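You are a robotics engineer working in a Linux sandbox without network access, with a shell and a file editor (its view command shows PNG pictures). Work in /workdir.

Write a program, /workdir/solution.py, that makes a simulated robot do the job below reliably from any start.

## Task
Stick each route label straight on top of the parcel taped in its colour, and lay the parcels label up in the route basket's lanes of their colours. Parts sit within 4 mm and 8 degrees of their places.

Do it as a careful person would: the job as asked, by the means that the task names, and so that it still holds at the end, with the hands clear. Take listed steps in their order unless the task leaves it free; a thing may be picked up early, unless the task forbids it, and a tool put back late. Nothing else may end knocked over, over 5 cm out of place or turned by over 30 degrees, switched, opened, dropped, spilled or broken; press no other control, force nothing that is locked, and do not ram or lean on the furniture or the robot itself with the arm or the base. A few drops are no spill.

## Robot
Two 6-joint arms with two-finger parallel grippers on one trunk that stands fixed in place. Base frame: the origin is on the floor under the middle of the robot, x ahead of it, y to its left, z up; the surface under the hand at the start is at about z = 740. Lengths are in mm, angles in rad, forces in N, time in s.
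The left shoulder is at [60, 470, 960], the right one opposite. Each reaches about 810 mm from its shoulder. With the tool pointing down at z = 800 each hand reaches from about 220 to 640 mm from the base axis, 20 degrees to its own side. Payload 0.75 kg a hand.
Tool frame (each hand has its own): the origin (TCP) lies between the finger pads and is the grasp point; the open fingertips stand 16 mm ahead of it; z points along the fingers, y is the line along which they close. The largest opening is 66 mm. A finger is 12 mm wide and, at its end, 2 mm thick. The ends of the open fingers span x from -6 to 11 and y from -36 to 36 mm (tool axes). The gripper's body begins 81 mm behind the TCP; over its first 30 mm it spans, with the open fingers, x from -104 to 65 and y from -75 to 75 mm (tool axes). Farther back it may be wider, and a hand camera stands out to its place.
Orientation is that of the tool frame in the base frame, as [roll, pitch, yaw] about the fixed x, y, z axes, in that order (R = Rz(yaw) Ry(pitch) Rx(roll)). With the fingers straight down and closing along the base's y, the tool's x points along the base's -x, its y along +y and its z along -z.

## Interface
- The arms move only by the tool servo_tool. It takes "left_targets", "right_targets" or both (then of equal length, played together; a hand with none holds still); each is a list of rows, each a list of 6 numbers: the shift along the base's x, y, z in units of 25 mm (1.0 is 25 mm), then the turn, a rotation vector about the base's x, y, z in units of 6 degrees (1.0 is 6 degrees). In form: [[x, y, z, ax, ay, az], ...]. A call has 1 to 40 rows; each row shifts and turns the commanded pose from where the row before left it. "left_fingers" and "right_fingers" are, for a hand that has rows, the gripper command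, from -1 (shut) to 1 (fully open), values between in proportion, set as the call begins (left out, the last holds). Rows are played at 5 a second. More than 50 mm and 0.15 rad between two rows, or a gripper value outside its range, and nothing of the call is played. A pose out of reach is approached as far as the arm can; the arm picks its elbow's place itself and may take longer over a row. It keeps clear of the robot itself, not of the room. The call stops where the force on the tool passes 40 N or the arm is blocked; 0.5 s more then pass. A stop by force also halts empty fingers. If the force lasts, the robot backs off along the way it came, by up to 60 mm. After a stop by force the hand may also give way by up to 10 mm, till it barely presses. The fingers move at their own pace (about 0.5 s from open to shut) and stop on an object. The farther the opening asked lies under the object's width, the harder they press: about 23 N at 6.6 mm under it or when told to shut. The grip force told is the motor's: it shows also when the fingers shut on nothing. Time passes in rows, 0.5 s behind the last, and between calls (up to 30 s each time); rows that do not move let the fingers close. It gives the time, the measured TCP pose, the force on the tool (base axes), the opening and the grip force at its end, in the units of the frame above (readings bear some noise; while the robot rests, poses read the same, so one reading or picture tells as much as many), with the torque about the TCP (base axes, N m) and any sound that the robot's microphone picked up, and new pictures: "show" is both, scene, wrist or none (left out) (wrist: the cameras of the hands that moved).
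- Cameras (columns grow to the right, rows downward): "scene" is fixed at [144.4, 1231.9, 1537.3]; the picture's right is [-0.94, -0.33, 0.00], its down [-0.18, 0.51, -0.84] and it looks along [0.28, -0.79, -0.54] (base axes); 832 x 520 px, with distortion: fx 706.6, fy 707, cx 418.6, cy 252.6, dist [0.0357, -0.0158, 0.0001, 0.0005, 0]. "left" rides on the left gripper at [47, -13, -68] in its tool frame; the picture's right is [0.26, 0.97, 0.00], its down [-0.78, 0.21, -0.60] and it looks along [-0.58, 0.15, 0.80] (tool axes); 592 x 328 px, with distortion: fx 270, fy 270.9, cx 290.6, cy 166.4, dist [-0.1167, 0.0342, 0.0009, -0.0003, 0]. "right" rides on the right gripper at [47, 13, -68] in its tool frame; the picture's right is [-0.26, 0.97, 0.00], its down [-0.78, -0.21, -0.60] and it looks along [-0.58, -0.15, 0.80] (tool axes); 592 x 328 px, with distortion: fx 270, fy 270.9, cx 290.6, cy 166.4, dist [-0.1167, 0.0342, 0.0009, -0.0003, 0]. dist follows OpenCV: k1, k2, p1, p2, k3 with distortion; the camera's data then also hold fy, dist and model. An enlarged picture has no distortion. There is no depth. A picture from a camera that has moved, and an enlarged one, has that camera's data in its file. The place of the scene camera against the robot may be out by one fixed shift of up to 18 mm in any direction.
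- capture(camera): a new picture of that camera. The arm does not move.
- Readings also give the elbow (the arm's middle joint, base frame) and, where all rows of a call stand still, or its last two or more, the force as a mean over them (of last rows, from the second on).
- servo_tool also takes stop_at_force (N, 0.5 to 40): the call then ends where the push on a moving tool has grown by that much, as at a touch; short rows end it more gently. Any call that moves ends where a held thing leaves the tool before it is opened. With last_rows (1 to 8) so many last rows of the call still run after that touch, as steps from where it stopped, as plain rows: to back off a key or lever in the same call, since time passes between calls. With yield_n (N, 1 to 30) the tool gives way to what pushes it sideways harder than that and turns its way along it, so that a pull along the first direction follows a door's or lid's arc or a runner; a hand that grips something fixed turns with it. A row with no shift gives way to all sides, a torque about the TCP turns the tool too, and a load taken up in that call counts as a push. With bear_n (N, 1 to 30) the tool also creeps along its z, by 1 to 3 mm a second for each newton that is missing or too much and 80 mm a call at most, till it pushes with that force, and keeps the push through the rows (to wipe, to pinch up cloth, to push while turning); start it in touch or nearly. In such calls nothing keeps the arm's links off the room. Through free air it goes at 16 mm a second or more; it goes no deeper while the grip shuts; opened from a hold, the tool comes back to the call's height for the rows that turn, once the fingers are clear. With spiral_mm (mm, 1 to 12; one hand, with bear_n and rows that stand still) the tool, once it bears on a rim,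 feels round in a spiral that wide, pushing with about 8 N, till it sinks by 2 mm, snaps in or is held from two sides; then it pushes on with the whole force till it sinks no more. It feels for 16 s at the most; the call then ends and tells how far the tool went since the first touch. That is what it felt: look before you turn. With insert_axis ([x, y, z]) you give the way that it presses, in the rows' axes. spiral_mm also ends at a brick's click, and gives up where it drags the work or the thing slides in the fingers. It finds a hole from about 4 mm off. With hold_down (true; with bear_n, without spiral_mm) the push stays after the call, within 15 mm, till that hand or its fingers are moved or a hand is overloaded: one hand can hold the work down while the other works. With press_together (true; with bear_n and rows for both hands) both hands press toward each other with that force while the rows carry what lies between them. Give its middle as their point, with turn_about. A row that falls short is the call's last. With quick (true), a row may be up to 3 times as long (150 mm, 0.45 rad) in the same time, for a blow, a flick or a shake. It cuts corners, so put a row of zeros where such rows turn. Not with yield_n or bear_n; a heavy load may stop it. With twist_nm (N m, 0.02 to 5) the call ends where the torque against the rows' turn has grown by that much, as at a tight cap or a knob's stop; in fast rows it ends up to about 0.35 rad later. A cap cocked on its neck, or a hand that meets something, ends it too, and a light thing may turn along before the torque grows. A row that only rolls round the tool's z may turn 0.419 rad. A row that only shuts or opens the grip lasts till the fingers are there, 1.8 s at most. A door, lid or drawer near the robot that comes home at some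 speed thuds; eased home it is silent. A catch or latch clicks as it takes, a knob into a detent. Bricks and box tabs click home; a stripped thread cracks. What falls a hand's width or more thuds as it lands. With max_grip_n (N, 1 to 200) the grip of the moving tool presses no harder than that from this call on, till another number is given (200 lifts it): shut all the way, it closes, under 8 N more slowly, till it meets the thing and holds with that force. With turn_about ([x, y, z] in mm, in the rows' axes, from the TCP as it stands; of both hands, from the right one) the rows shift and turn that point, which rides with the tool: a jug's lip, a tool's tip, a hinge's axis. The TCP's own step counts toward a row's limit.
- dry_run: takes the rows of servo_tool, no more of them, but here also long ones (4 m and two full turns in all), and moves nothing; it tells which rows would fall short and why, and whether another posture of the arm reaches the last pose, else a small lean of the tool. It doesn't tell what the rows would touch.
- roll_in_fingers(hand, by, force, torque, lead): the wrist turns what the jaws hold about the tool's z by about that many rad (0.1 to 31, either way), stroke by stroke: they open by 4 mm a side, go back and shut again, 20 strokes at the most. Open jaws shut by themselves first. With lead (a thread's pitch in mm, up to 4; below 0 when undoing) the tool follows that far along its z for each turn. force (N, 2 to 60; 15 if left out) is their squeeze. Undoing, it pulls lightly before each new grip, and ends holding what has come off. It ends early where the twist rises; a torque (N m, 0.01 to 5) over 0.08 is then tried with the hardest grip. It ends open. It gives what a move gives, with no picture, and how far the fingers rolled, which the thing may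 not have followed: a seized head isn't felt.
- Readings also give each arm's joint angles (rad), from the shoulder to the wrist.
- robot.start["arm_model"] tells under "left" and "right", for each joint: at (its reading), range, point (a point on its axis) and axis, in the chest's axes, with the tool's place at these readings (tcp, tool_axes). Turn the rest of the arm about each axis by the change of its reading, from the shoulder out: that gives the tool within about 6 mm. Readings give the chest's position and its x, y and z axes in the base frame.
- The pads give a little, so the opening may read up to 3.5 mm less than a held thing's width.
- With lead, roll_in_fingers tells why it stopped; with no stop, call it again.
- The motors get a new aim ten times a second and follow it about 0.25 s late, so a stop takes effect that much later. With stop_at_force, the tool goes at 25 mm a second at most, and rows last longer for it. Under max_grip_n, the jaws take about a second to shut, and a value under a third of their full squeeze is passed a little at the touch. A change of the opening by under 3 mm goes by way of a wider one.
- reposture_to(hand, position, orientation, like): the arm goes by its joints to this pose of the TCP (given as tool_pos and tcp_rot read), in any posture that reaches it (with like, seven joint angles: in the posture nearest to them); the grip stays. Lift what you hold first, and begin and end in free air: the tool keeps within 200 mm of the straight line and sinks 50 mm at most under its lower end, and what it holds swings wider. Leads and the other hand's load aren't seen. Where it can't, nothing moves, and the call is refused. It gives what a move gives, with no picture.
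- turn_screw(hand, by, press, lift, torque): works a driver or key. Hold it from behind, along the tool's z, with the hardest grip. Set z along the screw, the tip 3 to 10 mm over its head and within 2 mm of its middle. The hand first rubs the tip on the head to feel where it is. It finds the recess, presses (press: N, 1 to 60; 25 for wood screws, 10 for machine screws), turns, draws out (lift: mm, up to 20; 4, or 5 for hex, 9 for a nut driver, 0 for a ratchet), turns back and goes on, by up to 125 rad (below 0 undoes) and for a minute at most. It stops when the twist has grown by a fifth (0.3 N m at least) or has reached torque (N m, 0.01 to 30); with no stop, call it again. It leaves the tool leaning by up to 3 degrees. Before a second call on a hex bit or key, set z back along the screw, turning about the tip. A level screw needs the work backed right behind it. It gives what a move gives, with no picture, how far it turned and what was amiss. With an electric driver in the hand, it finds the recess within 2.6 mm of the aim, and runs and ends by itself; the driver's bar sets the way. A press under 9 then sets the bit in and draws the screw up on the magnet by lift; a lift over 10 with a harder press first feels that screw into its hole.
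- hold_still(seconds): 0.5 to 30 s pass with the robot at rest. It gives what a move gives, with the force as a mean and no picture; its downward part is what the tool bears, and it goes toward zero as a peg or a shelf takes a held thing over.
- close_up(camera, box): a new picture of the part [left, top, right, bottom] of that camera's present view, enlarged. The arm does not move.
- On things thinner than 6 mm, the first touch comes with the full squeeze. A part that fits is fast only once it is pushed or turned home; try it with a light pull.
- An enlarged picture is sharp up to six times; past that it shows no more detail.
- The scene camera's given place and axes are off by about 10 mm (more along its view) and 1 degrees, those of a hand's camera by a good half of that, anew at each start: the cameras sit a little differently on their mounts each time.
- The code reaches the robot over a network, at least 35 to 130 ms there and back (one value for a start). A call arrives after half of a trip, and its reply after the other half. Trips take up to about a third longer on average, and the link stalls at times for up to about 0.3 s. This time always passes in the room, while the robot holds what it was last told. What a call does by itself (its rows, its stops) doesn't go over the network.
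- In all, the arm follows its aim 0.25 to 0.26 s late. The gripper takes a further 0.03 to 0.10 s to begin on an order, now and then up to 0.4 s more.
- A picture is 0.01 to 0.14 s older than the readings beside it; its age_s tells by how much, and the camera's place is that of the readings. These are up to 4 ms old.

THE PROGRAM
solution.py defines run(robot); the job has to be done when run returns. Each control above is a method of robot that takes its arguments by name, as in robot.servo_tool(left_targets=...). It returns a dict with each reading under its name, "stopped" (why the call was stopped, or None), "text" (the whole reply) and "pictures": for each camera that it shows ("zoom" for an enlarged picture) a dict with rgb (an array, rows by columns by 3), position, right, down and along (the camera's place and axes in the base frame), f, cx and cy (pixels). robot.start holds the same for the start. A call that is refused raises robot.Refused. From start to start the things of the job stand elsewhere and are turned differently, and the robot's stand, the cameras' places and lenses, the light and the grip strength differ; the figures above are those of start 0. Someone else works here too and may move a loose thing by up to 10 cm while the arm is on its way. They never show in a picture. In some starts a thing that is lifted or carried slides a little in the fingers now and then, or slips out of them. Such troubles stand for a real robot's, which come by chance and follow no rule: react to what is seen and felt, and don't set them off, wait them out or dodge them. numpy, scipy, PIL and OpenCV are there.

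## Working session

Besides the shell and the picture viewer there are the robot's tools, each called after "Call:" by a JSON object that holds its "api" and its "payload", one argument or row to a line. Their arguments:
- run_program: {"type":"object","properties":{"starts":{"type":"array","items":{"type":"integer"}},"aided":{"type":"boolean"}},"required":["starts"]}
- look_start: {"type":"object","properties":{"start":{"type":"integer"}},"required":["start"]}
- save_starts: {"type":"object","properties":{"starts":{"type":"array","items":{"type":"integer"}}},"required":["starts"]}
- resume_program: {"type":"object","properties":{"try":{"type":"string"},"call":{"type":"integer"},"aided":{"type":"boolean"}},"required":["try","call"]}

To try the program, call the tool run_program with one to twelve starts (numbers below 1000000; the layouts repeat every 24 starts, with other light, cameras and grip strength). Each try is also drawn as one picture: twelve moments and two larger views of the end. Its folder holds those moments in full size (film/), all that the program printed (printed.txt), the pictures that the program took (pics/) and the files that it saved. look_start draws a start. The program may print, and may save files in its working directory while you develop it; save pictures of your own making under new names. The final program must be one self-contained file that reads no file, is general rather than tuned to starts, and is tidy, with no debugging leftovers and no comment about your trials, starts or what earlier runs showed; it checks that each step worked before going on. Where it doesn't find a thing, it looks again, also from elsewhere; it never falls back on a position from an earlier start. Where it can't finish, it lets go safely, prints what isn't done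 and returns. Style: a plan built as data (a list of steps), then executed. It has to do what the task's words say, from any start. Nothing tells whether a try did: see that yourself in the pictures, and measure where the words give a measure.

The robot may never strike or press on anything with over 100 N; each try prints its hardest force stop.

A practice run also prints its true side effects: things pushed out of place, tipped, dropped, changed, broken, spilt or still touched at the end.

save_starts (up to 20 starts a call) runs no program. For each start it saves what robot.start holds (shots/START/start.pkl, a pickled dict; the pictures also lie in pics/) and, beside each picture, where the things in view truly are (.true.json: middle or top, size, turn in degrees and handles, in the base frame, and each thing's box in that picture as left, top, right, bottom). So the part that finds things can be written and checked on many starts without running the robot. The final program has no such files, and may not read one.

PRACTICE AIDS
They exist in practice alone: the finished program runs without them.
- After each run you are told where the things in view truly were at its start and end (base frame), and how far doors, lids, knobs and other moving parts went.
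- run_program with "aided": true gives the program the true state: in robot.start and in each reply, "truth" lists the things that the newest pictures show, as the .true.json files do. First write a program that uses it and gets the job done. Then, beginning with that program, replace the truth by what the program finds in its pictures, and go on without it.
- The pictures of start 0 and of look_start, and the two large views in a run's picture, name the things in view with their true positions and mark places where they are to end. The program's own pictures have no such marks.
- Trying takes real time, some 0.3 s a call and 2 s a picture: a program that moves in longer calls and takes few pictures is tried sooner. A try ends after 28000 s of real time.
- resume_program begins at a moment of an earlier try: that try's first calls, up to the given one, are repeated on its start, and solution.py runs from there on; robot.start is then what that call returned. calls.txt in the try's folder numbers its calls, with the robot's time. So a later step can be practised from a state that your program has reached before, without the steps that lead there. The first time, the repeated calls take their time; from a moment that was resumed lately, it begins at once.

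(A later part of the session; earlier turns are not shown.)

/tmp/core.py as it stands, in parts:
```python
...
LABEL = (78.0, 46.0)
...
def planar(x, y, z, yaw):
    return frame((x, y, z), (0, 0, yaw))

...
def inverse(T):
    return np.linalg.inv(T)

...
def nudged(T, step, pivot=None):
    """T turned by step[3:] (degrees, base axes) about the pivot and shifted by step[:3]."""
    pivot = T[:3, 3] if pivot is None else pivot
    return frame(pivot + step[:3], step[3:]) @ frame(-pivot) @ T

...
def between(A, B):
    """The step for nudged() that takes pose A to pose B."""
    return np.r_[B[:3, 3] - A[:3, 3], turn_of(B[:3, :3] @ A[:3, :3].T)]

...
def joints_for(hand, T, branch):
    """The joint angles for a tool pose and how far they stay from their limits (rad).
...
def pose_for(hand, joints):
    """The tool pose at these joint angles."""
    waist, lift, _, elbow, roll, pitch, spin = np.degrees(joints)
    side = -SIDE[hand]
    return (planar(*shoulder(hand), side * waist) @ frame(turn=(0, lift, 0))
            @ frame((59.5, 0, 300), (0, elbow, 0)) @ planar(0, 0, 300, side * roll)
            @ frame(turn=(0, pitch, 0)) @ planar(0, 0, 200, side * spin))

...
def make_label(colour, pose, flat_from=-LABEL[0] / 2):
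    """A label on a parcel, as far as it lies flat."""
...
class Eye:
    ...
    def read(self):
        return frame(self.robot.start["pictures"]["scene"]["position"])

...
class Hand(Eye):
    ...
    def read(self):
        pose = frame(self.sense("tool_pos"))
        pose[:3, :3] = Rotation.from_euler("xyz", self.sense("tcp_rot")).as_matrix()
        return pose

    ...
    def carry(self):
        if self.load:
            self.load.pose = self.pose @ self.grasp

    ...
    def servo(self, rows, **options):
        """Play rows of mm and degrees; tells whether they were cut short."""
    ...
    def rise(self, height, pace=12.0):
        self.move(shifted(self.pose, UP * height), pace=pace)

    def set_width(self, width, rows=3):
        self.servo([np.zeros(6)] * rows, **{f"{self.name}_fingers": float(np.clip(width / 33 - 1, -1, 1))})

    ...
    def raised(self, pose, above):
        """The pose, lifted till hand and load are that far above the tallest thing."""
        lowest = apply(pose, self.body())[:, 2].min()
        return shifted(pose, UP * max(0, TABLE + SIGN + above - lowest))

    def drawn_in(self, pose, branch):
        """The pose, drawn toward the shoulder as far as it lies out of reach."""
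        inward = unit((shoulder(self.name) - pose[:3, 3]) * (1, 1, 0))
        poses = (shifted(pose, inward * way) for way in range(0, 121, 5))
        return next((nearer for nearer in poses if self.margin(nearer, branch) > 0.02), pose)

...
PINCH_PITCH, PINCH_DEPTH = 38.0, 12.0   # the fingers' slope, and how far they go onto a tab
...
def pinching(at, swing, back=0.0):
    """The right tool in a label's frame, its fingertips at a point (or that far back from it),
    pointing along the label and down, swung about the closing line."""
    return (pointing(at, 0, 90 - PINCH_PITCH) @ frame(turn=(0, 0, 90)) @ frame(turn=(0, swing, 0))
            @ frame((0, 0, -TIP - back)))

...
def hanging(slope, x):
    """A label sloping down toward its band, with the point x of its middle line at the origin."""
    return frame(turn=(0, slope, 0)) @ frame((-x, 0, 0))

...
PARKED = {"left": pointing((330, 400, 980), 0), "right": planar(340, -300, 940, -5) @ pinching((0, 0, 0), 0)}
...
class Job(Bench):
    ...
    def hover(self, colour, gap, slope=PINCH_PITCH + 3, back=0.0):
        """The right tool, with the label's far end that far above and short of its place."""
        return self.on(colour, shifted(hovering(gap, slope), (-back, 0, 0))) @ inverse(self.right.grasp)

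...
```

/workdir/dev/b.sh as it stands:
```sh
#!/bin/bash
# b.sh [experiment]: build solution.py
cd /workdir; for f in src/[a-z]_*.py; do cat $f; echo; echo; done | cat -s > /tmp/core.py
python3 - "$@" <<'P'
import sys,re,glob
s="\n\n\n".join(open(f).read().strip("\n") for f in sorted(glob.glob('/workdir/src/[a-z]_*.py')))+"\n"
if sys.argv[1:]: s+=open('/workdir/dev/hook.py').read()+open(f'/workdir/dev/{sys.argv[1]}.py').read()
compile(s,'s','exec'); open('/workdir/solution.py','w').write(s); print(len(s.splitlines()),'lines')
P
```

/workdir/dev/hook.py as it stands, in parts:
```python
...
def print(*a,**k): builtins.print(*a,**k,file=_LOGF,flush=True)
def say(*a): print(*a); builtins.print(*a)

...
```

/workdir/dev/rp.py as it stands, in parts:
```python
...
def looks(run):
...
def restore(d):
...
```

```bash
cd /workdir; cat > /tmp/t.py <<'E'
exec(open('/workdir/dev/rp.py').read())
np.set_printoptions(precision=2,suppress=True,linewidth=200)
def path(a,b):
    a,b=np.array(a),np.array(b)
    for k in np.linspace(0,1,7):
        q=a+(b-a)*k; T=pose_for('right',q); print('  ',q,T[:3,3].round(),T[:3,2],T[:3,1])
print('start10 direct'); path([0.93,0.5,0,1.55,2.02,-0.88,0.05],[0.83,0.64,0,1.19,0.8,0.87,0.3])
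L=looks('037_start17'); job,eye=restore(L[14]); r=job.right
c='purple'; goal=r.drawn_in(r.raised(job.hover(c,40,back=60),60),1)
q=joints_for('right',nudged(goal,-r.error),1); print(q,job.left.read[:3,3])
path([0.67,0.391,0.0,1.669,2.143,-0.056,-0.571],q[0])
E
python3 /tmp/t.py; sed -n '/== stick purple/,$p' runs/037_start17/log.txt | grep -v "^ L" | head -20
```

```text
start10 direct
   [ 0.93  0.5   0.    1.55  2.02 -0.88  0.05] [ 497. -117.  938.] [ 0.8  -0.09 -0.59] [0.59 0.02 0.8 ]
   [ 0.91  0.52  0.    1.49  1.82 -0.59  0.09] [519. -52. 966.] [ 0.85  0.22 -0.48] [0.47 0.09 0.88]
   [ 0.9   0.55  0.    1.43  1.61 -0.3   0.13] [516.   7. 989.] [ 0.77  0.5  -0.39] [0.35 0.17 0.92]
   [ 0.88  0.57  0.    1.37  1.41 -0.01  0.17] [ 493.   52. 1000.] [ 0.6   0.72 -0.36] [0.24 0.27 0.93]
   [0.86 0.59 0.   1.31 1.21 0.29 0.22] [459.  78. 996.] [ 0.37  0.84 -0.41] [0.13 0.39 0.91]
   [0.85 0.62 0.   1.25 1.   0.58 0.26] [423.  80. 978.] [ 0.13  0.84 -0.53] [0.01 0.53 0.85]
   [0.83 0.64 0.   1.19 0.8  0.87 0.3 ] [394.  57. 952.] [-0.08  0.73 -0.68] [-0.1   0.67  0.73]
(array([0.97, 0.64, 0.  , 1.22, 0.81, 0.68, 0.42]), np.float64(0.5771857838274194)) [ 332.8  396.  1001.6]
   [ 0.67  0.39  0.    1.67  2.14 -0.06 -0.57] [ 542. -100.  975.] [ 0.71  0.5  -0.5 ] [0.39 0.31 0.87]
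   [ 0.72  0.43  0.    1.59  1.92  0.07 -0.41] [526. -45. 991.] [ 0.64  0.64 -0.42] [0.28 0.32 0.91]
   [ 0.77  0.47  0.    1.52  1.7   0.19 -0.24] [ 497.    5. 1000.] [ 0.52  0.76 -0.38] [0.19 0.33 0.92]
   [ 0.82  0.52  0.    1.44  1.48  0.31 -0.07] [460.  48. 999.] [ 0.37  0.84 -0.39] [0.12 0.37 0.92]
   [0.87 0.56 0.   1.37 1.25 0.44 0.09] [419.  79. 990.] [ 0.21  0.87 -0.44] [0.07 0.44 0.9 ]
   [0.92 0.6  0.   1.3  1.03 0.56 0.26] [380.  99. 972.] [ 0.07  0.85 -0.53] [0.01 0.53 0.85]
   [0.97 0.64 0.   1.22 0.81 0.68 0.42] [347. 108. 950.] [-0.02  0.77 -0.64] [-0.04  0.64  0.77]
== stick purple t 81.2 c 47 wall 248
      [split] right 49 [0.578, 0.234, 0.0, 1.927, 1.868, -0.353, -0.091]
      [split] right 49 [0.578, 0.234, 0.0, 1.927, 1.868, -0.353, -0.091]
      [split] right 50 [0.67, 0.391, 0.0, 1.669, 2.143, -0.056, -0.571]
!! stick purple Refused('it found no way there; nothing moved') 
== recover t 84.3 c 50 wall 253
      [split] right 52 [0.67, 0.393, 0.0, 1.663, 2.185, -0.056, -0.613]
      [split] right 53 [0.846, 0.112, 0.0, 2.002, 2.154, -0.473, -0.319]
== stick purple t 89.4 c 56 wall 265
      [split] right 56 [1.035, -0.215, 0.0, 2.494, 1.864, -0.841, 0.403]
      [split] right 56 [1.035, -0.215, 0.0, 2.494, 1.864, -0.841, 0.403]
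      [split] right 57 [1.014, 0.028, 0.0, 2.096, 2.152, -0.461, -0.243]
      [split] right 58 [0.997, 0.251, 0.0, 1.813, 2.215, -0.054, -0.52]
      [split] right 58 [0.997, 0.251, 0.0, 1.813, 2.215, -0.054, -0.52]
!! stick purple Refused('it found no way there; nothing moved') 
== recover t 92.4 c 58 wall 270
      [split] right 60 [0.995, 0.255, 0.0, 1.808, 2.229, -0.049, -0.531]
      [split] right 61 [1.0, 0.042, 0.0, 2.075, 2.19, -0.461, -0.291]
== stick purple t 97.6 c 64 wall 281
      [split] right 64 [1.031, -0.218, 0.0, 2.491, 1.871, -0.841, 0.382]
```

```bash
cd /workdir; grep -c split runs/037*/log.txt | tr '\n' ' '; cat > dev/x6.py <<'E'
def go(job):
    np.set_printoptions(precision=2,suppress=True)
    r=job.right; rb=job.robot; c='purple'
    r.set_width(0); r.rise(72,pace=8); r.rise(40,pace=20)
    r.load = make_label(c, np.eye(4)); r.grasp = inverse(pinching((0, 0, 0), 0)) @ hanging(PINCH_PITCH + 3, PINCH_DEPTH - LABEL[0] / 2); r.carry()
    def steer(q):
        t=job.reading['time']
        way=np.linspace(r.joints,q,int(np.abs(q-r.joints).max()/0.06)+2)
        rows=[between(a,b) for a,b in itertools.pairwise(pose_for('right',j) for j in way)]
        r.servo(rows); say(len(rows),round(job.reading['time']-t,1),q,r.joints-q,job.reading['stopped'])
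    home=r.joints
    park=joints_for('right',nudged(r.raised(PARKED['right'],60),-r.error),-1)[0]
    for x,y,h,back in ((398,119,90,park),(360,20,75,home),(343,182,90,park),(380,40,60,home),(460,80,60,park),(320,60,105,home)):
        job.things[c].pose=planar(x,y,786,h)
        goal=r.raised(job.hover(c,40,back=60),60)
        steer(joints_for('right',nudged(goal,-r.error),1)[0]); steer(back)
    job.things[c].pose=planar(360,20,786,75); goal=r.raised(job.hover(c,40,back=60),60)
    steer(joints_for('right',nudged(goal,-r.error),-1)[0]); steer(park)
E
python3 dev/res.py 037_start10 15 x6
```

```text
runs/037_start1/log.txt:0 runs/037_start10/log.txt:10 runs/037_start17/log.txt:33 runs/037_start19/log.txt:0 runs/037_start2/log.txt:0 runs/037_start20/log.txt:4 runs/037_start21/log.txt:0 runs/037_start23/log.txt:4 runs/037_start4/log.txt:16 runs/037_start6/log.txt:0 runs/037_start7/log.txt:0 runs/037_start8/log.txt:0 1911 lines
037_start10 call 48
```

Call:
{"api": "resume_program", "payload": {
  "try": "037_start10",
  "call": 48,
  "aided": false
}}

```text
start 10: the program ran to its end; ended at 189 s after 20 calls; force stops 0; side effects: purple label is still touched; picture: runs/041_start10/film.png
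truly, at the start (base frame, mm): route basket middle [550.0, 348.0, 787.0], turned 82.0 degrees; red-taped parcel middle [318.0, -60.0, 765.0], turned -84.0 degrees; red route label middle [558.0, -23.0, 815.0], turned -100.0 degrees; yellow-taped parcel middle [354.0, 481.0, 761.0], turned -56.0 degrees; yellow route label middle [527.0, -203.0, 815.0], turned -100.0 degrees; green-taped parcel middle [335.0, 53.0, 768.0], turned -174.0 degrees; green route label middle [569.0, 37.0, 815.0], turned -100.0 degrees; purple-taped parcel middle [341.0, 185.0, 763.0], turned -10.0 degrees; purple route label middle [537.0, -143.0, 815.0], turned -100.0 degrees; orange-taped parcel middle [315.0, 304.0, 766.0], turned -91.0 degrees; orange route label middle [548.0, -83.0, 815.0], turned -100.0 degrees; label dispenser middle [582.0, -89.0, 777.0], turned -100.0 degrees; leaflet middle [801.0, 179.0, 873.0], turned -87.0 degrees
truly, at the end (base frame, mm): route basket middle [550.0, 348.0, 787.0], turned 82.0 degrees; red-taped parcel middle [318.0, -60.0, 765.0], turned -84.0 degrees; red route label middle [559.0, -23.0, 815.0], turned -100.0 degrees; yellow-taped parcel middle [354.0, 481.0, 761.0], turned -56.0 degrees; yellow route label middle [527.0, -203.0, 815.0], turned -100.0 degrees; green-taped parcel middle [328.0, 51.0, 768.0], turned -169.0 degrees; green route label middle [569.0, 37.0, 815.0], turned -100.0 degrees; purple-taped parcel middle [398.0, 119.0, 763.0], turned -1.0 degrees; purple route label middle [355.0, -300.0, 928.0], turned -96.0 degrees; orange-taped parcel middle [315.0, 304.0, 766.0], turned -91.0 degrees; orange route label middle [548.0, -83.0, 815.0], turned -100.0 degrees; track roller middle [525.0, -485.0, 762.0], turned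 90.0 degrees; track roller middle [525.0, -528.0, 762.0], turned 90.0 degrees; label dispenser middle [582.0, -89.0, 777.0], turned -100.0 degrees; brake roller middle [525.0, -565.0, 762.0], turned 90.0 degrees; roller rest middle [525.0, -568.0, 746.0], turned -90.0 degrees
29 3.7 [0.83 0.62 0.   1.23 0.81 0.85 0.29] [ 0.04 -0.07  0.    0.16  1.07 -0.87 -0.55] None
19 4.4 [ 1.1  -0.24  0.    2.5   1.88 -0.88  0.34] [-0.01 -0.02  0.   -0.03  0.02 -0.02 -0.05] None
23 5.2 [0.86 0.19 0.   1.92 0.99 0.46 0.2 ] [ 0.   -0.    0.    0.02  0.03  0.01 -0.01] None
23 5.2 [ 0.93  0.5   0.    1.55  2.02 -0.88  0.05] [-0.01  0.01  0.   -0.02  0.   -0.02 -0.04] None
28 3.6 [0.99 0.68 0.   1.12 0.71 0.77 0.49] [-0.04 -0.07  0.    0.19  0.82 -0.79 -0.41] None
20 4.6 [ 1.1  -0.24  0.    2.5   1.88 -0.88  0.34] [ 0.02 -0.02  0.   -0.02  0.02 -0.03 -0.04] None
26 6.0 [1.01 0.22 0.   1.89 0.39 0.2  1.04] [ 0.   -0.    0.    0.02  0.03  0.   -0.02] None
27 6.0 [ 0.93  0.5   0.    1.55  2.02 -0.88  0.05] [ 0.01  0.01  0.   -0.01 -0.01 -0.02 -0.01] None
27 6.0 [0.91 0.45 0.   1.53 0.44 0.35 0.94] [-0.    0.03  0.   -0.01  0.02  0.02  0.  ] None
24 2.3 [ 1.1  -0.24  0.    2.5   1.88 -0.88  0.34] [-0.15  0.52  0.   -0.74 -1.44  0.91  0.84] None
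21 4.8 [ 0.79  0.46  0.    1.49  0.91  1.01 -0.02] [ 0.   -0.02  0.    0.01  0.01  0.02  0.01] None
32 4.1 [ 0.93  0.5   0.    1.55  2.02 -0.88  0.05] [-0.07 -0.02  0.   -0.04 -0.62  0.89  0.07] None
59 13.3 [ 0.86  0.19  0.    1.92 -2.15 -0.46 -2.94] [ 0.01  0.02  0.   -0.   -0.   -0.    0.02] None
68 14.8 [ 1.1  -0.24  0.    2.5   1.88 -0.88  0.34] [ 0.01 -0.01  0.   -0.02  0.01 -0.04 -0.06] None
```

```bash
cd /workdir; wc -l src/*.py; cat dev/b.sh; cat src/a_geom.py
```

```text
  144 src/a_geom.py
  307 src/b_vision.py
  166 src/c_models.py
   69 src/d_find.py
  422 src/e_hands.py
  586 src/f_job.py
   47 src/g_run.py
 1741 total
#!/bin/bash
# b.sh [experiment]: build solution.py
cd /workdir; for f in src/[a-z]_*.py; do cat $f; echo; echo; done | cat -s > /tmp/core.py
python3 - "$@" <<'P'
import sys,re,glob
s="\n\n\n".join(open(f).read().strip("\n") for f in sorted(glob.glob('/workdir/src/[a-z]_*.py')))+"\n"
if sys.argv[1:]: s+=open('/workdir/dev/hook.py').read()+open(f'/workdir/dev/{sys.argv[1]}.py').read()
compile(s,'s','exec'); open('/workdir/solution.py','w').write(s); print(len(s.splitlines()),'lines')
P
import collections
import copy
import functools
import itertools

import cv2
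import numpy as np
from scipy.optimize import linear_sum_assignment
from scipy.spatial.distance import cdist
from scipy.spatial.transform import Rotation

# ---------------------------------------------------------------- the things of the job (mm)

TABLE = 740.0
TOLERANCE = 4.0
PARCELS = {  # length, width, height; listed in the order of the leaflet
    "red": (108, 56, 50), "yellow": (104, 54, 42), "green": (110, 57, 56),
    "purple": (106, 55, 46), "orange": (102, 56, 53)}
TAPE_WIDTH = 24.0
LABEL = (78.0, 46.0)
BAND = (18.8, 37.0, 21.0)   # a label's colour band: from x, to x, half width
LINER = 75.4                # height of the labels on their dispenser
LABEL_PITCH = 61.0
LANE_PITCH = 74.0
RIM, SIGN, FLOOR = 44.0, 94.0, 4.0   # heights of the basket's rim, sign and floor
PAINT = {
    "red": (205, 45, 40), "yellow": (225, 190, 35), "green": (40, 135, 65),
    "purple": (115, 55, 165), "orange": (230, 118, 35), "card": (145, 112, 66),
    "blue": (22, 38, 140), "white": (225, 228, 232), "liner": (172, 200, 220),
    "dark": (48, 52, 57), "table": (145, 148, 152)}
HUES = {  # hue and its tolerance (degrees), colourfulness against the bench's grey, purity in shade
    "red": (0, 6, 0.5, 0.8), "orange": (12, 6, 0.7, 0.88), "yellow": (33, 10, 1.1, 0.93),
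    "green": (128, 14, 0.22, 0.7), "purple": (268, 20, 0.3, 0.7), "blue": (235, 10, 0.1, 0.9)}

# ---------------------------------------------------------------- geometry

UP = np.array([0.0, 0.0, 1.0])
SIDE = {"left": 1, "right": -1}
TIP = 16.0   # from the TCP to the fingertips
OPEN = 66    # the fingers' largest opening


def unit(v):
    v = np.asarray(v, float)
    return v / np.maximum(np.linalg.norm(v, axis=-1, keepdims=True), 1e-9)


def frame(at=(0, 0, 0), turn=(0, 0, 0)):
    """A 4 x 4 pose from a place and a rotation vector in degrees."""
    T = np.eye(4)
    T[:3, :3] = Rotation.from_rotvec(turn, degrees=True).as_matrix()
    T[:3, 3] = at
    return T


def planar(x, y, z, yaw):
    return frame((x, y, z), (0, 0, yaw))


def apply(T, points):
    return np.asarray(points, float) @ T[:3, :3].T + T[:3, 3]


def inverse(T):
    return np.linalg.inv(T)


def yaw_of(T):
    return np.degrees(np.arctan2(T[1, 0], T[0, 0]))


def wrap(angle, period=360.0):
    return (angle + period / 2) % period - period / 2


def turn_of(R):
    return Rotation.from_matrix(R[:3, :3]).as_rotvec(degrees=True)


def nudged(T, step, pivot=None):
    """T turned by step[3:] (degrees, base axes) about the pivot and shifted by step[:3]."""
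    pivot = T[:3, 3] if pivot is None else pivot
    return frame(pivot + step[:3], step[3:]) @ frame(-pivot) @ T


def shifted(T, by):
    return frame(by) @ T


def between(A, B):
    """The step for nudged() that takes pose A to pose B."""
    return np.r_[B[:3, 3] - A[:3, 3], turn_of(B[:3, :3] @ A[:3, :3].T)]


def apart(A, B):
    """How far two poses lie apart, in mm or in fifths of a degree."""
    step = between(A, B)
    return max(np.linalg.norm(step[:3]), 5 * np.linalg.norm(step[3:]))


def pointing(at, heading, lean=0.0):
    """The tool with its fingers down, tipped by lean toward heading, closing across it."""
    return planar(*at, heading) @ frame(turn=(0, -lean, 0)) @ frame(turn=(0, 180, 0))


def shoulder(hand):
    return np.array([60.0, 470 * SIDE[hand], 960])


def joints_for(hand, T, branch):
    """The joint angles for a tool pose and how far they stay from their limits (rad).
    branch is the sign of the wrist's bend."""
    side = -SIDE[hand]
    wrist = T[:3, 3] - 200 * T[:3, 2] - shoulder(hand)
    upper, fore, offset = np.hypot(59.5, 300), 300.0, np.arctan2(59.5, 300)
    bend = (wrist @ wrist - upper ** 2 - fore ** 2) / (2 * upper * fore)
    if abs(bend) >= 1:
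        return None, 1 - abs(bend) - 0.2
    bend, waist = np.arccos(bend), np.arctan2(wrist[1], wrist[0])
    lift = (np.arctan2(np.hypot(*wrist[:2]), wrist[2]) - offset
            - np.arctan2(fore * np.sin(bend), upper + fore * np.cos(bend)))
    M = Rotation.from_euler("ZY", (waist, lift + bend + offset)).as_matrix().T @ T[:3, :3]
    roll = np.arctan2(branch * M[1, 2], branch * M[0, 2])
    pitch = branch * np.arccos(np.clip(M[2, 2], -1, 1))
    spin = np.arctan2(branch * M[2, 1], -branch * M[2, 0])
    q = np.array([side * waist, lift, 0, bend + offset, side * roll, pitch, side * spin])
    twist = (3.05 - max(abs(roll), abs(spin))) * abs(np.sin(pitch))   # a straight wrist spins fast
    return q, min(1.22 - lift, bend - 0.2, 3.1 - q[3], 2.19 - pitch, pitch + 1.83, abs(pitch) - 0.1, twist)


def pose_for(hand, joints):
    """The tool pose at these joint angles."""
    waist, lift, _, elbow, roll, pitch, spin = np.degrees(joints)
    side = -SIDE[hand]
    return (planar(*shoulder(hand), side * waist) @ frame(turn=(0, lift, 0))
            @ frame((59.5, 0, 300), (0, elbow, 0)) @ planar(0, 0, 300, side * roll)
            @ frame(turn=(0, pitch, 0)) @ planar(0, 0, 200, side * spin))


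def box(x, y, z):
    """A solid from three (low, high) pairs."""
    return np.array([x, y, z], float).T
```

```bash
cd /workdir; cat src/b_vision.py src/c_models.py
```

```text
# ---------------------------------------------------------------- pictures

def features(rgb):
    """Log brightness and two log colour ratios: their steps ignore gain and colour cast."""
    r, g, b = np.moveaxis(np.log(np.asarray(rgb, np.float32) + 12), -1, 0)
    return np.stack([(r + g + b) / 3, r - g, (r + g) / 2 - b], -1)


def smoothed(rgb):
    return cv2.GaussianBlur(features(rgb), (0, 0), 0.8)


def contrast(inside, outside, brightness=0.0):
    """Weights that score the feature step from one paint to another as 1."""
    step = features(PAINT[inside]) - features(PAINT[outside])
    weights = step * (brightness, 1, 1)
    return weights / (weights @ step)


class View:
    """One picture with its camera. pose has the picture's right, down and along as axes."""

    def __init__(self, picture):
        self.rgb = picture["rgb"]
        self.size = np.array(self.rgb.shape[1::-1])
        self.image = smoothed(self.rgb)
        self.focal = np.array([picture["f"], picture.get("fy", picture["f"])])
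        self.centre = np.array([picture["cx"], picture["cy"]])
        self.dist = np.asarray(picture.get("dist", np.zeros(5)), float)
        self.pose = frame(picture["position"])
        axes = np.column_stack([picture[k] for k in ("right", "down", "along")])
        self.pose[:3, :3] = Rotation.from_matrix(axes).as_matrix()
        self.pivot = self.pose[:3, 3].copy()
        self.doubt = np.array([12, 12, 12, 1, 1, 1], float)
        self.hidden = np.zeros(self.rgb.shape[:2], np.uint8)

    def project(self, points):
        """Pixels and depths of points."""
        c = (points - self.pose[:3, 3]) @ self.pose[:3, :3]
        depth = np.maximum(c[..., 2], 1.0)
        x, y = c[..., 0] / depth, c[..., 1] / depth
        if self.dist.any():
            k1, k2, p1, p2 = self.dist[:4]
            r2 = np.minimum(x * x + y * y, 4.0)
            gain = 1 + k1 * r2 + k2 * r2 * r2
            x, y = (x * gain + 2 * p1 * x * y + p2 * (r2 + 2 * x * x),
                    y * gain + 2 * p2 * x * y + p1 * (r2 + 2 * y * y))
        return np.stack([x, y], -1) * self.focal + self.centre, depth

    def onto_level(self, pixels, z):
        """Where the rays through pixels meet the level z."""
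        flat = (np.asarray(pixels, float) - self.centre) / self.focal
        flat = cv2.undistortPoints(flat.reshape(-1, 1, 2), np.eye(3), self.dist).reshape(-1, 2)
        rays = np.c_[flat, np.ones(len(flat))] @ self.pose[:3, :3].T
        eye = self.pose[:3, 3]
        return eye + rays * ((z - eye[2]) / np.minimum(rays[:, 2:], -1e-3))

    def shows(self, pixels):
        inside = ((pixels > 3) & (pixels < self.size - 4)).all(-1)
        at = np.clip(pixels, 0, self.size - 1).astype(int)
        return inside & (self.hidden[at[..., 1], at[..., 0]] == 0)

    def sample(self, pixels):
        """Features at an (n, m, 2) array of pixels."""
        return cv2.remap(self.image, pixels.astype(np.float32), None, cv2.INTER_LINEAR,
                         borderMode=cv2.BORDER_REPLICATE)

    def hide(self, points, margin=3):
        """Mark the outline of a convex body as hidden."""
        pixels, depth = self.project(points)
        if (depth > 8).sum() >= 3:
            hull = cv2.convexHull(np.clip(pixels[depth > 8], -4000, 4000).astype(np.int32))
            cv2.fillConvexPoly(self.hidden, hull, 1)
            cv2.polylines(self.hidden, [hull], True, 1, 2 * margin + 1)

    def tints(self):
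        """Hue, saturation and value in linear light, balanced on the grey parts of the picture.
        Glare on the tape adds white, which changes neither hue nor saturation times value."""
        linear = (cv2.GaussianBlur(self.rgb.astype(np.float32), (0, 0), 0.7) / 255) ** 2.2
        light = self.image[..., 0]
        grey = (np.linalg.norm(self.image[..., 1:], axis=-1) < 0.3) & (light > np.median(light))
        white = np.median(linear[grey], axis=0) if grey.any() else np.float32(0.25)
        return cv2.cvtColor(linear / white, cv2.COLOR_RGB2HSV)

    def painted(self, paint, pixel=None):
        """Which pixels, or whether one, has a paint. Yellow has the hue of card, but is purer
        or stronger."""
        tints = self.tints if pixel is None else self.tints[round(pixel[1]), round(pixel[0])]
        (hue, tolerance, least, pure), (h, s, v) = HUES[paint], np.moveaxis(tints, -1, 0)
        strong = (s * v > least) | ((s > pure) & (s * v > least / 2))
        return (np.abs(wrap(h - hue)) < tolerance) & strong & (s > 0.25)

    def blobs(self, paint):
        """The pixels of each patch of a paint, the largest first."""
        mask = (self.painted(paint) & (self.hidden == 0)).astype(np.uint8)
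        mask = cv2.morphologyEx(mask, cv2.MORPH_OPEN, np.ones((2, 2)))
        count, marks, stats, _ = cv2.connectedComponentsWithStats(mask)
        order = sorted(range(1, count), key=lambda i: -stats[i, cv2.CC_STAT_AREA])
        return [np.argwhere(marks == i)[:, ::-1] for i in order[:12] if stats[i, cv2.CC_STAT_AREA] >= 8]


# ---------------------------------------------------------------- shapes as coloured edges

def edge(a, b, out, weights, faces=(), radius=0.0, room=4.0, spacing=5.0, fine=False):
    """Samples along an edge from a to b. out points from its inside paint to its outside one;
    room is how wide both paints are at least. With one face normal the edge shows while that
    face does; with two it is an outline, rounded by radius, and shows while just one of them
    does. Fine edges repeat too closely to be sought from afar."""
    a, b = np.asarray(a, float), np.asarray(b, float)
    count = max(1, round(np.linalg.norm(b - a) / spacing))
    normals = list(faces) + [(0, 0, 0)] * (2 - len(faces))
    row = np.r_[unit(b - a), unit(out), weights, normals[0], normals[1], radius, room, fine]
    return np.c_[a + np.outer((np.arange(count) + 0.5) / count, b - a), np.tile(row, (count, 1))]


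def patch(middle, half_u, half_v, weights, trim=0.85, **options):
    """The four edges of a painted rectangle that faces along half_u x half_v."""
    middle, u, v = (np.asarray(p, float) for p in (middle, half_u, half_v))
    return [edge(middle + a - trim * b, middle + a + trim * b, a, weights,
                 [unit(np.cross(u, v))], **options) for a, b in ((u, v), (-u, v), (v, u), (-v, u))]


UNSURE = np.array([30, 30, 0, 0, 0, 10.0])
KNOWN = np.array([1.5, 1.5, 0, 0, 0, 1.2])
FIRM = np.array([0.3, 0.3, 0, 0, 0, 0.15])


class Thing:
    """A rigid shape: its pose, how unsure that is (mm, degrees), its edges, its solids, and
    marks (paint, point) by whose colours it is told from its like."""

    def __init__(self, name, pose, edges=(), solids=(), marks=(), doubt=UNSURE):
        self.name, self.pose, self.solids, self.marks = name, pose, list(solids), list(marks)
        self.edges = np.vstack([np.zeros((0, 21)), *edges])
        self.doubt = np.array(doubt, float)
        self.match, self.found, self.sought = 0.0, 0, 0

    @property
    def at(self):
        return self.pose[:3, 3]

    def guessed_at(self, pose):
        guess = copy.copy(self)
        guess.pose, guess.doubt = pose, UNSURE
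        return guess

    def hides(self, eye, points, pose=None):
        """Which of the points lie behind this thing, seen from the eye."""
        back = inverse(self.pose if pose is None else pose)
        eye, rays = apply(back, eye), (points - eye) @ back[:3, :3].T
        rays = np.where(np.abs(rays) < 1e-6, 1e-6, rays)
        hidden = np.zeros(len(points), bool)
        for solid in self.solids:
            cuts = (solid[:, None] - eye) / rays
            enter, leave = cuts.min(0).max(-1), cuts.max(0).min(-1)
            hidden |= (enter < leave) & (leave > 0) & ((1 - enter) * np.linalg.norm(rays, axis=-1) > 11)
        return hidden

    def rate(self, hits, across, fine):
        """Note how many edge samples were found, and their share along the weaker direction."""
        self.found, self.sought = int(hits.sum()), len(hits)
        share, endwise = self.found / max(self.sought, 1), np.abs(across @ self.pose[:3, 1]) < 0.6
        self.match = min((hits[group].sum() + 4 * share) / (group.sum() + 4)
                         for group in (endwise & ~fine, ~endwise & ~fine))

    @property
    def fits(self):
        """Glare or shade may take some edges away, as long as most of them are there."""
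        return self.found >= 12 and self.match > (0.35 if self.found > 0.7 * self.sought else 0.5)

    def has_its_colours(self, view, others=()):
        points = apply(self.pose, [point for _, point in self.marks])
        pixels = view.project(points)[0]
        seen = view.shows(pixels)
        for other in [self, *others]:
            seen &= ~other.hides(view.pose[:3, 3], points)
        right = [view.painted(paint, pixel) for (paint, _), pixel, ok in zip(self.marks, pixels, seen) if ok]
        return len(right) > 0 and np.mean(right) > 0.45

    def outline(self, view, others=(), pose=None):
        """The edge samples that face the camera: points, outward directions across the line
        of sight, weights, room and fineness."""
        pose = self.pose if pose is None else pose
        eye, e = apply(inverse(pose), view.pose[:3, 3]), self.edges
        sight = unit(eye - e[:, :3])
        first, second = (sight * e[:, 12:15]).sum(1), (sight * e[:, 15:18]).sum(1)
        seen = np.where(e[:, 15:18].any(1), first * second < 0,
                        (first > 0.2) | ~e[:, 12:15].any(1))
        across = np.cross(e[:, 3:6], sight)
        seen &= np.linalg.norm(across, axis=1) > 0.3
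        across = unit(across) * np.sign((across * e[:, 6:9]).sum(1))[:, None]
        points = apply(pose, e[:, :3] + across * e[:, 18:19])
        eye, rounded = view.pose[:3, 3], e[:, 18] > 0
        seen &= ~self.hides(eye, points, pose)
        for other in others:
            if other.name != self.name:
                alike = self.name in PARCELS and other.name in PARCELS   # card does not show against card
                seen &= ~other.hides(eye, points + 2 * (points - eye) * (alike & rounded)[:, None])
        slant = np.where(rounded, 1.0, np.abs((across * e[:, 6:9]).sum(1)))
        return (points[seen], across[seen] @ pose[:3, :3].T, e[seen, 9:12], (e[:, 19] * slant)[seen],
                e[seen, 20] > 0)


def moved(edges, T):
    e = np.vstack(edges).copy()
    e[:, :3] = apply(T, e[:, :3])
    for k in (3, 6, 12, 15):
        e[:, k:k + 3] = e[:, k:k + 3] @ T[:3, :3].T
    return e


# ---------------------------------------------------------------- fitting shapes to a picture

def search(view, thing, reach, turns, others=(), step=4.0):
    """Move a thing to the level shift and the turn (a yaw or a rotation vector) at which its
    edges match the picture best."""
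    grid = np.arange(-round(reach / step), round(reach / step) + 1) * step
    shifts = np.array([(x, y, 0) for x in grid for y in grid if np.hypot(x, y) <= reach + 1])
    best, best_pose = 0.0, thing.pose
    for turn in turns:
        pose = nudged(thing.pose, np.r_[0, 0, 0, turn * (UP if np.ndim(turn) == 0 else 1)])
        points, across, weights, _, fine = thing.outline(view, others, pose)
        pick = np.flatnonzero(~fine & (view.shows(view.project(points)[0]) | (reach > 60)))
        stride = len(pick) // 160 + 1
        pick = pick[::stride]
        if not len(pick):
            continue
        inner, outer = (view.project(shifts[:, None] + points[pick] + k * 0.8 * step * across[pick])[0]
                        for k in (-1, 1))
        scores = ((view.sample(inner) - view.sample(outer)) * weights[pick]).sum(-1)
        total = stride * (np.clip(scores, -0.5, 0.8) * (view.shows(inner) & view.shows(outer))).sum(1)
        if total.max() > best:
            best, best_pose = total.max(), shifted(pose, shifts[total.argmax()])
    thing.pose = best_pose


def find_edges(view, thing, others, reach):
    """Look across each visible edge sample, reach mm to either side. Gives the samples' points,
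    outward directions, fineness and scales (pixels a mm), and the offsets found (mm or nan)."""
    points, across, weights, room, fine = thing.outline(view, others)
    pixels, depth = view.project(points)
    normals = view.project(points + across)[0] - pixels
    keep = view.shows(pixels) & (depth > 20) & ~(fine & (reach > 3.5))
    points, across, weights, room, fine, pixels, normals = (
        a[keep] for a in (points, across, weights, room, fine, pixels, normals))
    scale = np.linalg.norm(normals, axis=1)
    if not len(points):
        return points, across, fine, scale, scale
    span = np.maximum(reach * scale, 2.5)
    ticks = np.linspace(-1, 1, 41)
    line = pixels[:, None] + unit(normals)[:, None] * np.outer(span, ticks)[..., None]
    gap = unit(normals) * np.clip(np.minimum(0.5 * room * scale, 0.2 * span), 1.3, None)[:, None]
    inner, outer = line - gap[:, None], line + gap[:, None]
    score = ((view.sample(inner) - view.sample(outer)) * weights[:, None]).sum(-1)
    score *= view.shows(inner) & view.shows(outer)
    peak = (np.clip(score, 0, None) * np.exp(-0.7 * ticks ** 2)).argmax(1)
    rows = np.arange(len(peak))
    strength = score[rows, peak]
    near = np.abs(ticks - ticks[peak, None]) * span[:, None] <= 2 * np.linalg.norm(gap, axis=1)[:, None]
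    mass = np.clip(score - 0.6 * strength[:, None], 0, None) * near
    offset = (mass * ticks).sum(1) / np.maximum(mass.sum(1), 1e-9) * span / scale
    offset[(strength < 0.22) | (np.abs(ticks[peak]) == 1)] = np.nan
    return points, across, fine, scale, offset


def fit(view, things, others=(), reaches=(7, 5, 3.5, 2.5, 2, 2)):
    """Adjust the camera and the things together, each within its doubt, so that the things'
    edges lie on those of the picture. Each thing gets the share and count of edges matched."""
    bodies = [view, *things]
    doubts = np.concatenate([body.doubt for body in bodies])
    free, total = doubts > 0, np.zeros(len(doubts))
    for reach in reaches:
        rows, offsets, noises = [np.zeros((0, len(doubts)))], [np.zeros(0)], [np.zeros(0)]
        for k, thing in enumerate(things, 1):
            points, across, fine, scale, offset = find_edges(view, thing, [*things, *others], reach)
            noise = np.hypot(0.35, 0.5 / scale)
            thing.rate(np.abs(offset) < 2.5 * noise, across, fine)
            got = ~np.isnan(offset)
            points, across, row = points[got], across[got], np.zeros((got.sum(), len(doubts)))
            for index, sign, pivot in ((0, -1, view.pivot), (k, 1, thing.at)):
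                row[:, 6 * index:6 * index + 6] = sign * np.c_[across, np.radians(np.cross(points - pivot, across))]
            rows.append(row), offsets.append(offset[got]), noises.append(noise[got])
        J, offset, noise = np.vstack(rows)[:, free], np.concatenate(offsets), np.concatenate(noises)
        prior, step = 1 / doubts[free] ** 2, np.zeros(free.sum())
        for tolerance in np.geomspace(reach, 0.25 * reach, 5):
            miss = (offset - J @ step) / np.maximum(tolerance, 1.5 * noise)
            weight = 1 / (1 + miss ** 2) ** 2 / (2.5 * np.maximum(noise, 0.12 * reach)) ** 2
            normal = J.T @ (J * weight[:, None]) + np.diag(prior)
            step = np.linalg.solve(normal, J.T @ (weight * offset) - prior * total[free])
        steps = np.zeros(len(doubts))
        steps[free] = step
        total += steps
        view.pose = nudged(view.pose, steps[:6], view.pivot)
        view.pivot = view.pivot + steps[:3]
        for k, thing in enumerate(things, 1):
            thing.pose = nudged(thing.pose, steps[6 * k:6 * k + 6])



def fit_anew(view, things, others=()):
    """Seek fitted things once more nearby, in case they have caught on the wrong edges."""
    doubtful = [thing for thing in things if thing.match < 0.8]
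    for thing in doubtful:
        search(view, thing, 14, [0], [*things, *others], step=2)
    if doubtful:
        fit(view, things, others, (3.5, 2.5, 2, 2))
# ---------------------------------------------------------------- the shapes of the job

def band_edges(colour):
    """A label's colour band, in the label's frame: x runs from the tab toward the band."""
    start, end, half = BAND
    return patch(((start + end) / 2, 0, 0), ((end - start) / 2, 0, 0), (0, half, 0),
                 contrast(colour, "white", 0.3), room=2.5, spacing=4)


def make_label(colour, pose, flat_from=-LABEL[0] / 2):
    """A label on a parcel, as far as it lies flat."""
    x, y, white = LABEL[0] / 2, LABEL[1] / 2, contrast("white", "card", 1.0)
    edges = band_edges(colour) + [edge((flat_from + 2, s * y, 0), (x - 2, s * y, 0), (0, s, 0), white,
                                       [UP], room=2, spacing=4, fine=True) for s in (1, -1)]
    edges += [edge((end, 2 - y, 0), (end, y - 2, 0), (end, 0, 0), white, [UP], room=2, spacing=4, fine=True)
              for end in (x, -x) if end >= flat_from]
    return Thing(colour + " label", pose, edges, [box((-x, x), (-y, y), (-0.2, 0))],
                 [(colour, (28, k, 0)) for k in (-14, -7, 0, 7, 14)])


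def make_parcel(colour, pose, covered=False, label=None):
    """A parcel about the middle of its top, x along its tape. A label may cover the tape; label
    is its pose on the parcel once that is known."""
    length, width, height = PARCELS[colour]
    radius, tape, bare = 2.0, TAPE_WIDTH / 2, 44 * covered
    half, middle = np.array([length, width, height]) / 2 - radius, np.array([0, 0, -height / 2])
    card, axes, edges = contrast("card", "table"), np.eye(3), []
    for along, (i, j) in ((0, (1, 2)), (1, (0, 2)), (2, (0, 1))):
        for si, sj in itertools.product((1, -1), repeat=2):
            faces = (si * axes[i], sj * axes[j])
            line, reach = middle + half * (faces[0] + faces[1]), half[along] - 2
            spans = [(-reach, -tape - 2), (tape + 2, reach)] if along == 1 else [(-reach, reach)]
            edges += [edge(line + a * axes[along], line + b * axes[along], faces[0] + faces[1], card,
                           faces, radius, 3.5 if covered else 5, 3 if along == 1 else 5) for a, b in spans]
    for sx in (1, -1):
        edges.append(edge((sx * half[0], 2 - tape, -radius), (sx * half[0], tape - 2, -radius), (sx, 0, 1),
                          contrast(colour, "table"), [(sx, 0, 0), UP], radius, 5, 3))
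    weights = contrast(colour, "card", 1.0 if colour in ("yellow", "orange") else 0.3)
    marks = [(colour, (x, 0, 0)) for x in np.linspace(-47, 47, 11) if abs(x) >= bare]
    for sx, sy in itertools.product((1, -1), repeat=2):
        x, y = sx * length / 2, sy * tape
        edges.append(edge((sx * bare, y, 0), (x - 2 * sx, y, 0), (0, sy, 0), weights, [UP], room=8))
        edges.append(edge((x, y, -3), (x, y, -0.55 * height), (0, sy, 0), weights, [(sx, 0, 0)], room=8))
    if label is not None:
        stuck = make_label(colour, label)
        edges.append(moved([stuck.edges], label))
        marks += [(colour, apply(label, point)) for _, point in stuck.marks]
    solid = box((-length / 2, length / 2), (-width / 2, width / 2), (-height, 0))
    parcel = Thing(colour, pose, edges, [solid], marks)
    parcel.covered = covered
    return parcel


def lane_offset(colour):
    return (2 - list(PARCELS).index(colour)) * LANE_PITCH


def make_basket(pose):
    """The basket about the middle of its underside, x toward its sign."""
    edges, blue, dividers = [], contrast("blue", "table"), np.arange(-1.5, 2) * LANE_PITCH
    corner = [(54 + 20 * np.cos(a), 176.4 + 20 * np.sin(a)) for a in np.radians([0, 30, 60, 90])]
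    for sx, sy in itertools.product((1, -1), repeat=2):
        ring = np.array([(74, 0), *corner, (0, 196.4)]) * (sx, sy)
        for a, b in zip(ring, ring[1:]):
            out = unit(np.cross((*(b - a), 0), UP)) * sx * sy
            edges.append(edge((*a, 38.7), (*b, 38.7), out, blue, [UP, out - 0.35 * UP], 4.4, room=8,
                              spacing=8 if a[0] == b[0] else 4))
        edges.append(edge((62 * sx, 0, 1), (62 * sx, 170 * sy, 1), (sx, 0, -1), blue,
                          [(sx, 0, -0.35)], room=8, spacing=12, fine=True))
    for x, z, out, face in ((67.5, RIM, (-1, 0, -1), (-1, 0, 0)), (67.5, SIGN, (-1, 0, 1), (1, 0, 0))):
        edges.append(edge((x, -170, z), (x, 170, z), out, contrast("white", "blue"), [face], spacing=12))
    for colour in PARCELS:
        edges += patch((67.5, lane_offset(colour), 58.5), (0, 0, 9.9), (0, 30.5, 0),
                       contrast(colour, "white", 0.3))
    for x, y in itertools.product(np.arange(-3, 4, 2) * 11.63, np.arange(-10, 11) * 16.31):
        if np.abs(y - dividers).min() > 7:
            edges += patch((x, y, 2), (4.4, 0, 0), (0, 4, 0), contrast("table", "blue"), room=3,
                           spacing=9, fine=True)
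    walls = [box((-78, -64), (-200, 200), (0, RIM)), box((64, 78), (-200, 200), (0, RIM)),
             box((-78, 78), (-200, -186), (0, RIM)), box((-78, 78), (186, 200), (0, RIM)),
             box((67, 72), (-192, 192), (0, SIGN))]
    return Thing("basket", pose, edges, walls + [box((-66, 66), (y - 2, y + 2), (0, 30)) for y in dividers],
                 [("blue", (-73, y, RIM - 1)) for y in range(-160, 161, 40)])


def make_dispenser(pose, slots):
    """The dispenser about the middle of its row of labels, x away from their tabs.
    slots tells how far along y the label of each colour lies."""
    dark, liner = contrast("dark", "table", 1.0) * (1, 0, 0), contrast("liner", "dark", 1.0)
    tab, back, half = contrast("white", "table", 1.0), -LABEL[0] / 2, LABEL[1] / 2
    edges = []
    for colour, y in slots.items():
        edges += [moved(band_edges(colour), frame((0, y, 0))),
                  edge((back, y - half + 2, 0), (back, y + half - 2, 0), (-1, 0, 0), tab, [UP], room=2.5)]
        edges += [edge((back + 2, y + s * half, 0), (-16, y + s * half, 0), (0, s, 0), tab, [UP], room=2)
                  for s in (1, -1)]
    for y in np.arange(-150, 151, 5):
        if all(abs(y - slot) > half + 8 for slot in slots.values()):
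            edges.append(edge((-7.5, y - 2, 0), (-7.5, y + 2, 0), (-1, 0, 0), liner, [UP], fine=True))
    edges += [edge((80.5, -150, -1.6), (80.5, 150, -1.6), (1, 0, 0), liner, [UP], room=3, spacing=10, fine=True),
              edge((-4, -148, -LINER), (-4, 148, -LINER), (-1, 0, -1), dark, [(-1, 0, 0)], spacing=12)]
    for s in (1, -1):
        edges += [edge((-5, 152 * s, 0), (76, 152 * s, 0), (0, s, 0), liner, [UP], room=3, spacing=10),
                  edge((0, 154 * s, -LINER), (80, 154 * s, -LINER), (0, s, -1), dark, [(0, s, 0)], spacing=12)]
        edges += [edge((x, 154 * s, 3 - LINER), (x, 154 * s, -8), (out, s, 0), dark,
                       [(out, 0, 0), (0, s, 0)], spacing=10) for x, out in ((-4, -1), (84, 1))]
    solids = [box((-4, 84), (-154, 154), (-LINER, -1)), box((-14, -4), (-154, 154), (-6, -1))]
    solids += [box((back, -14), (y - half, y + half), (-1, 0)) for y in slots.values()]
    dispenser = Thing("dispenser", pose, edges, solids, [(colour, (28, y, 0)) for colour, y in slots.items()])
    dispenser.slots = slots
    return dispenser


def make_fingers(width):
    """The edges of both fingers that the hand's own camera sees, in the tool frame."""
    edges, dark = [], contrast("dark", "table", 1.0) * (1, 0, 0)
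    for s in (1, -1):
        outer, inner = np.array([7.3, s * (width / 2 + 2.5), TIP]), np.array([-2.3, s * width / 2, TIP])
        for start, slope, out in ((outer, np.array([0.21, 0.42 * s, -1]), (1, s, 0)),
                                  (inner, np.array([-0.35, 0.09 * s, -1]), (-1, -s, 0))):
            edges.append(edge(start + 1.5 * slope, start + 28 * slope, out, dark, spacing=1.5, room=3))
        edges.append(edge(inner + (1, 0, 0), inner + (8, 0, 0), (0, -s, 0.1), dark, spacing=0.8, room=3))
    return Thing("fingers", np.eye(4), edges, doubt=np.zeros(6))


def finger_section(width, side, back):
    """The corners of a finger's cross-section, so far back from its tip."""
    xs = (max(-2.3 - 0.38 * back, -30), min(7.3 + 0.25 * back, 27))
    ys = (width / 2, width / 2 + min(2.5 + 0.43 * back, 30))
    return np.array([(x, side * y, TIP - back) for x in xs for y in ys])


HAND_BODY = [box((-43, 27), (-75, 75), (-97, -73)), box((-120, -30), (-22, 22), (-135, -93)),
             box((27, 65), (-30, 30), (-100, -68)), box((-35, 35), (-35, 35), (-230, -97))]


@functools.lru_cache(maxsize=None)
def hand_points(width):
    """Points all over a hand with its fingers that far open, in the tool frame."""
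    points = []
    for side, back in itertools.product((1, -1), [0, 5, 10, 16, 23, 31, 40, 50, 62, 75]):
        corners = finger_section(width, side, back)
        points += [corners, (corners[:2] + corners[2:]) / 2]
    for low, high in HAND_BODY:
        grid = np.array(list(itertools.product(
            *(np.linspace(a, b, int((b - a) / 16) + 2) for a, b in zip(low, high)))))
        points.append(grid[((grid == low) | (grid == high)).sum(1) >= 2])
    return np.vstack(points)


def solid_points(solid, spacing=12.0):
    """Points along the edges of a solid."""
    grid = np.array(list(itertools.product(
        *(np.linspace(a, b, int((b - a) / spacing) + 2) for a, b in solid.T))))
    return grid[((grid == solid[0]) | (grid == solid[1])).sum(1) >= 2]


def clearance(points, things):
    """How near the points come to any of the things (mm; below 0 inside one)."""
    least = 1000.0
    for thing in things:
        local = apply(inverse(thing.pose), points)
        for low, high in thing.solids:
            gaps = np.maximum(low - local, local - high)
            least = min(least, (np.linalg.norm(np.maximum(gaps, 0), axis=1) + np.minimum(gaps.max(1), 0)).min())
    return least
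```

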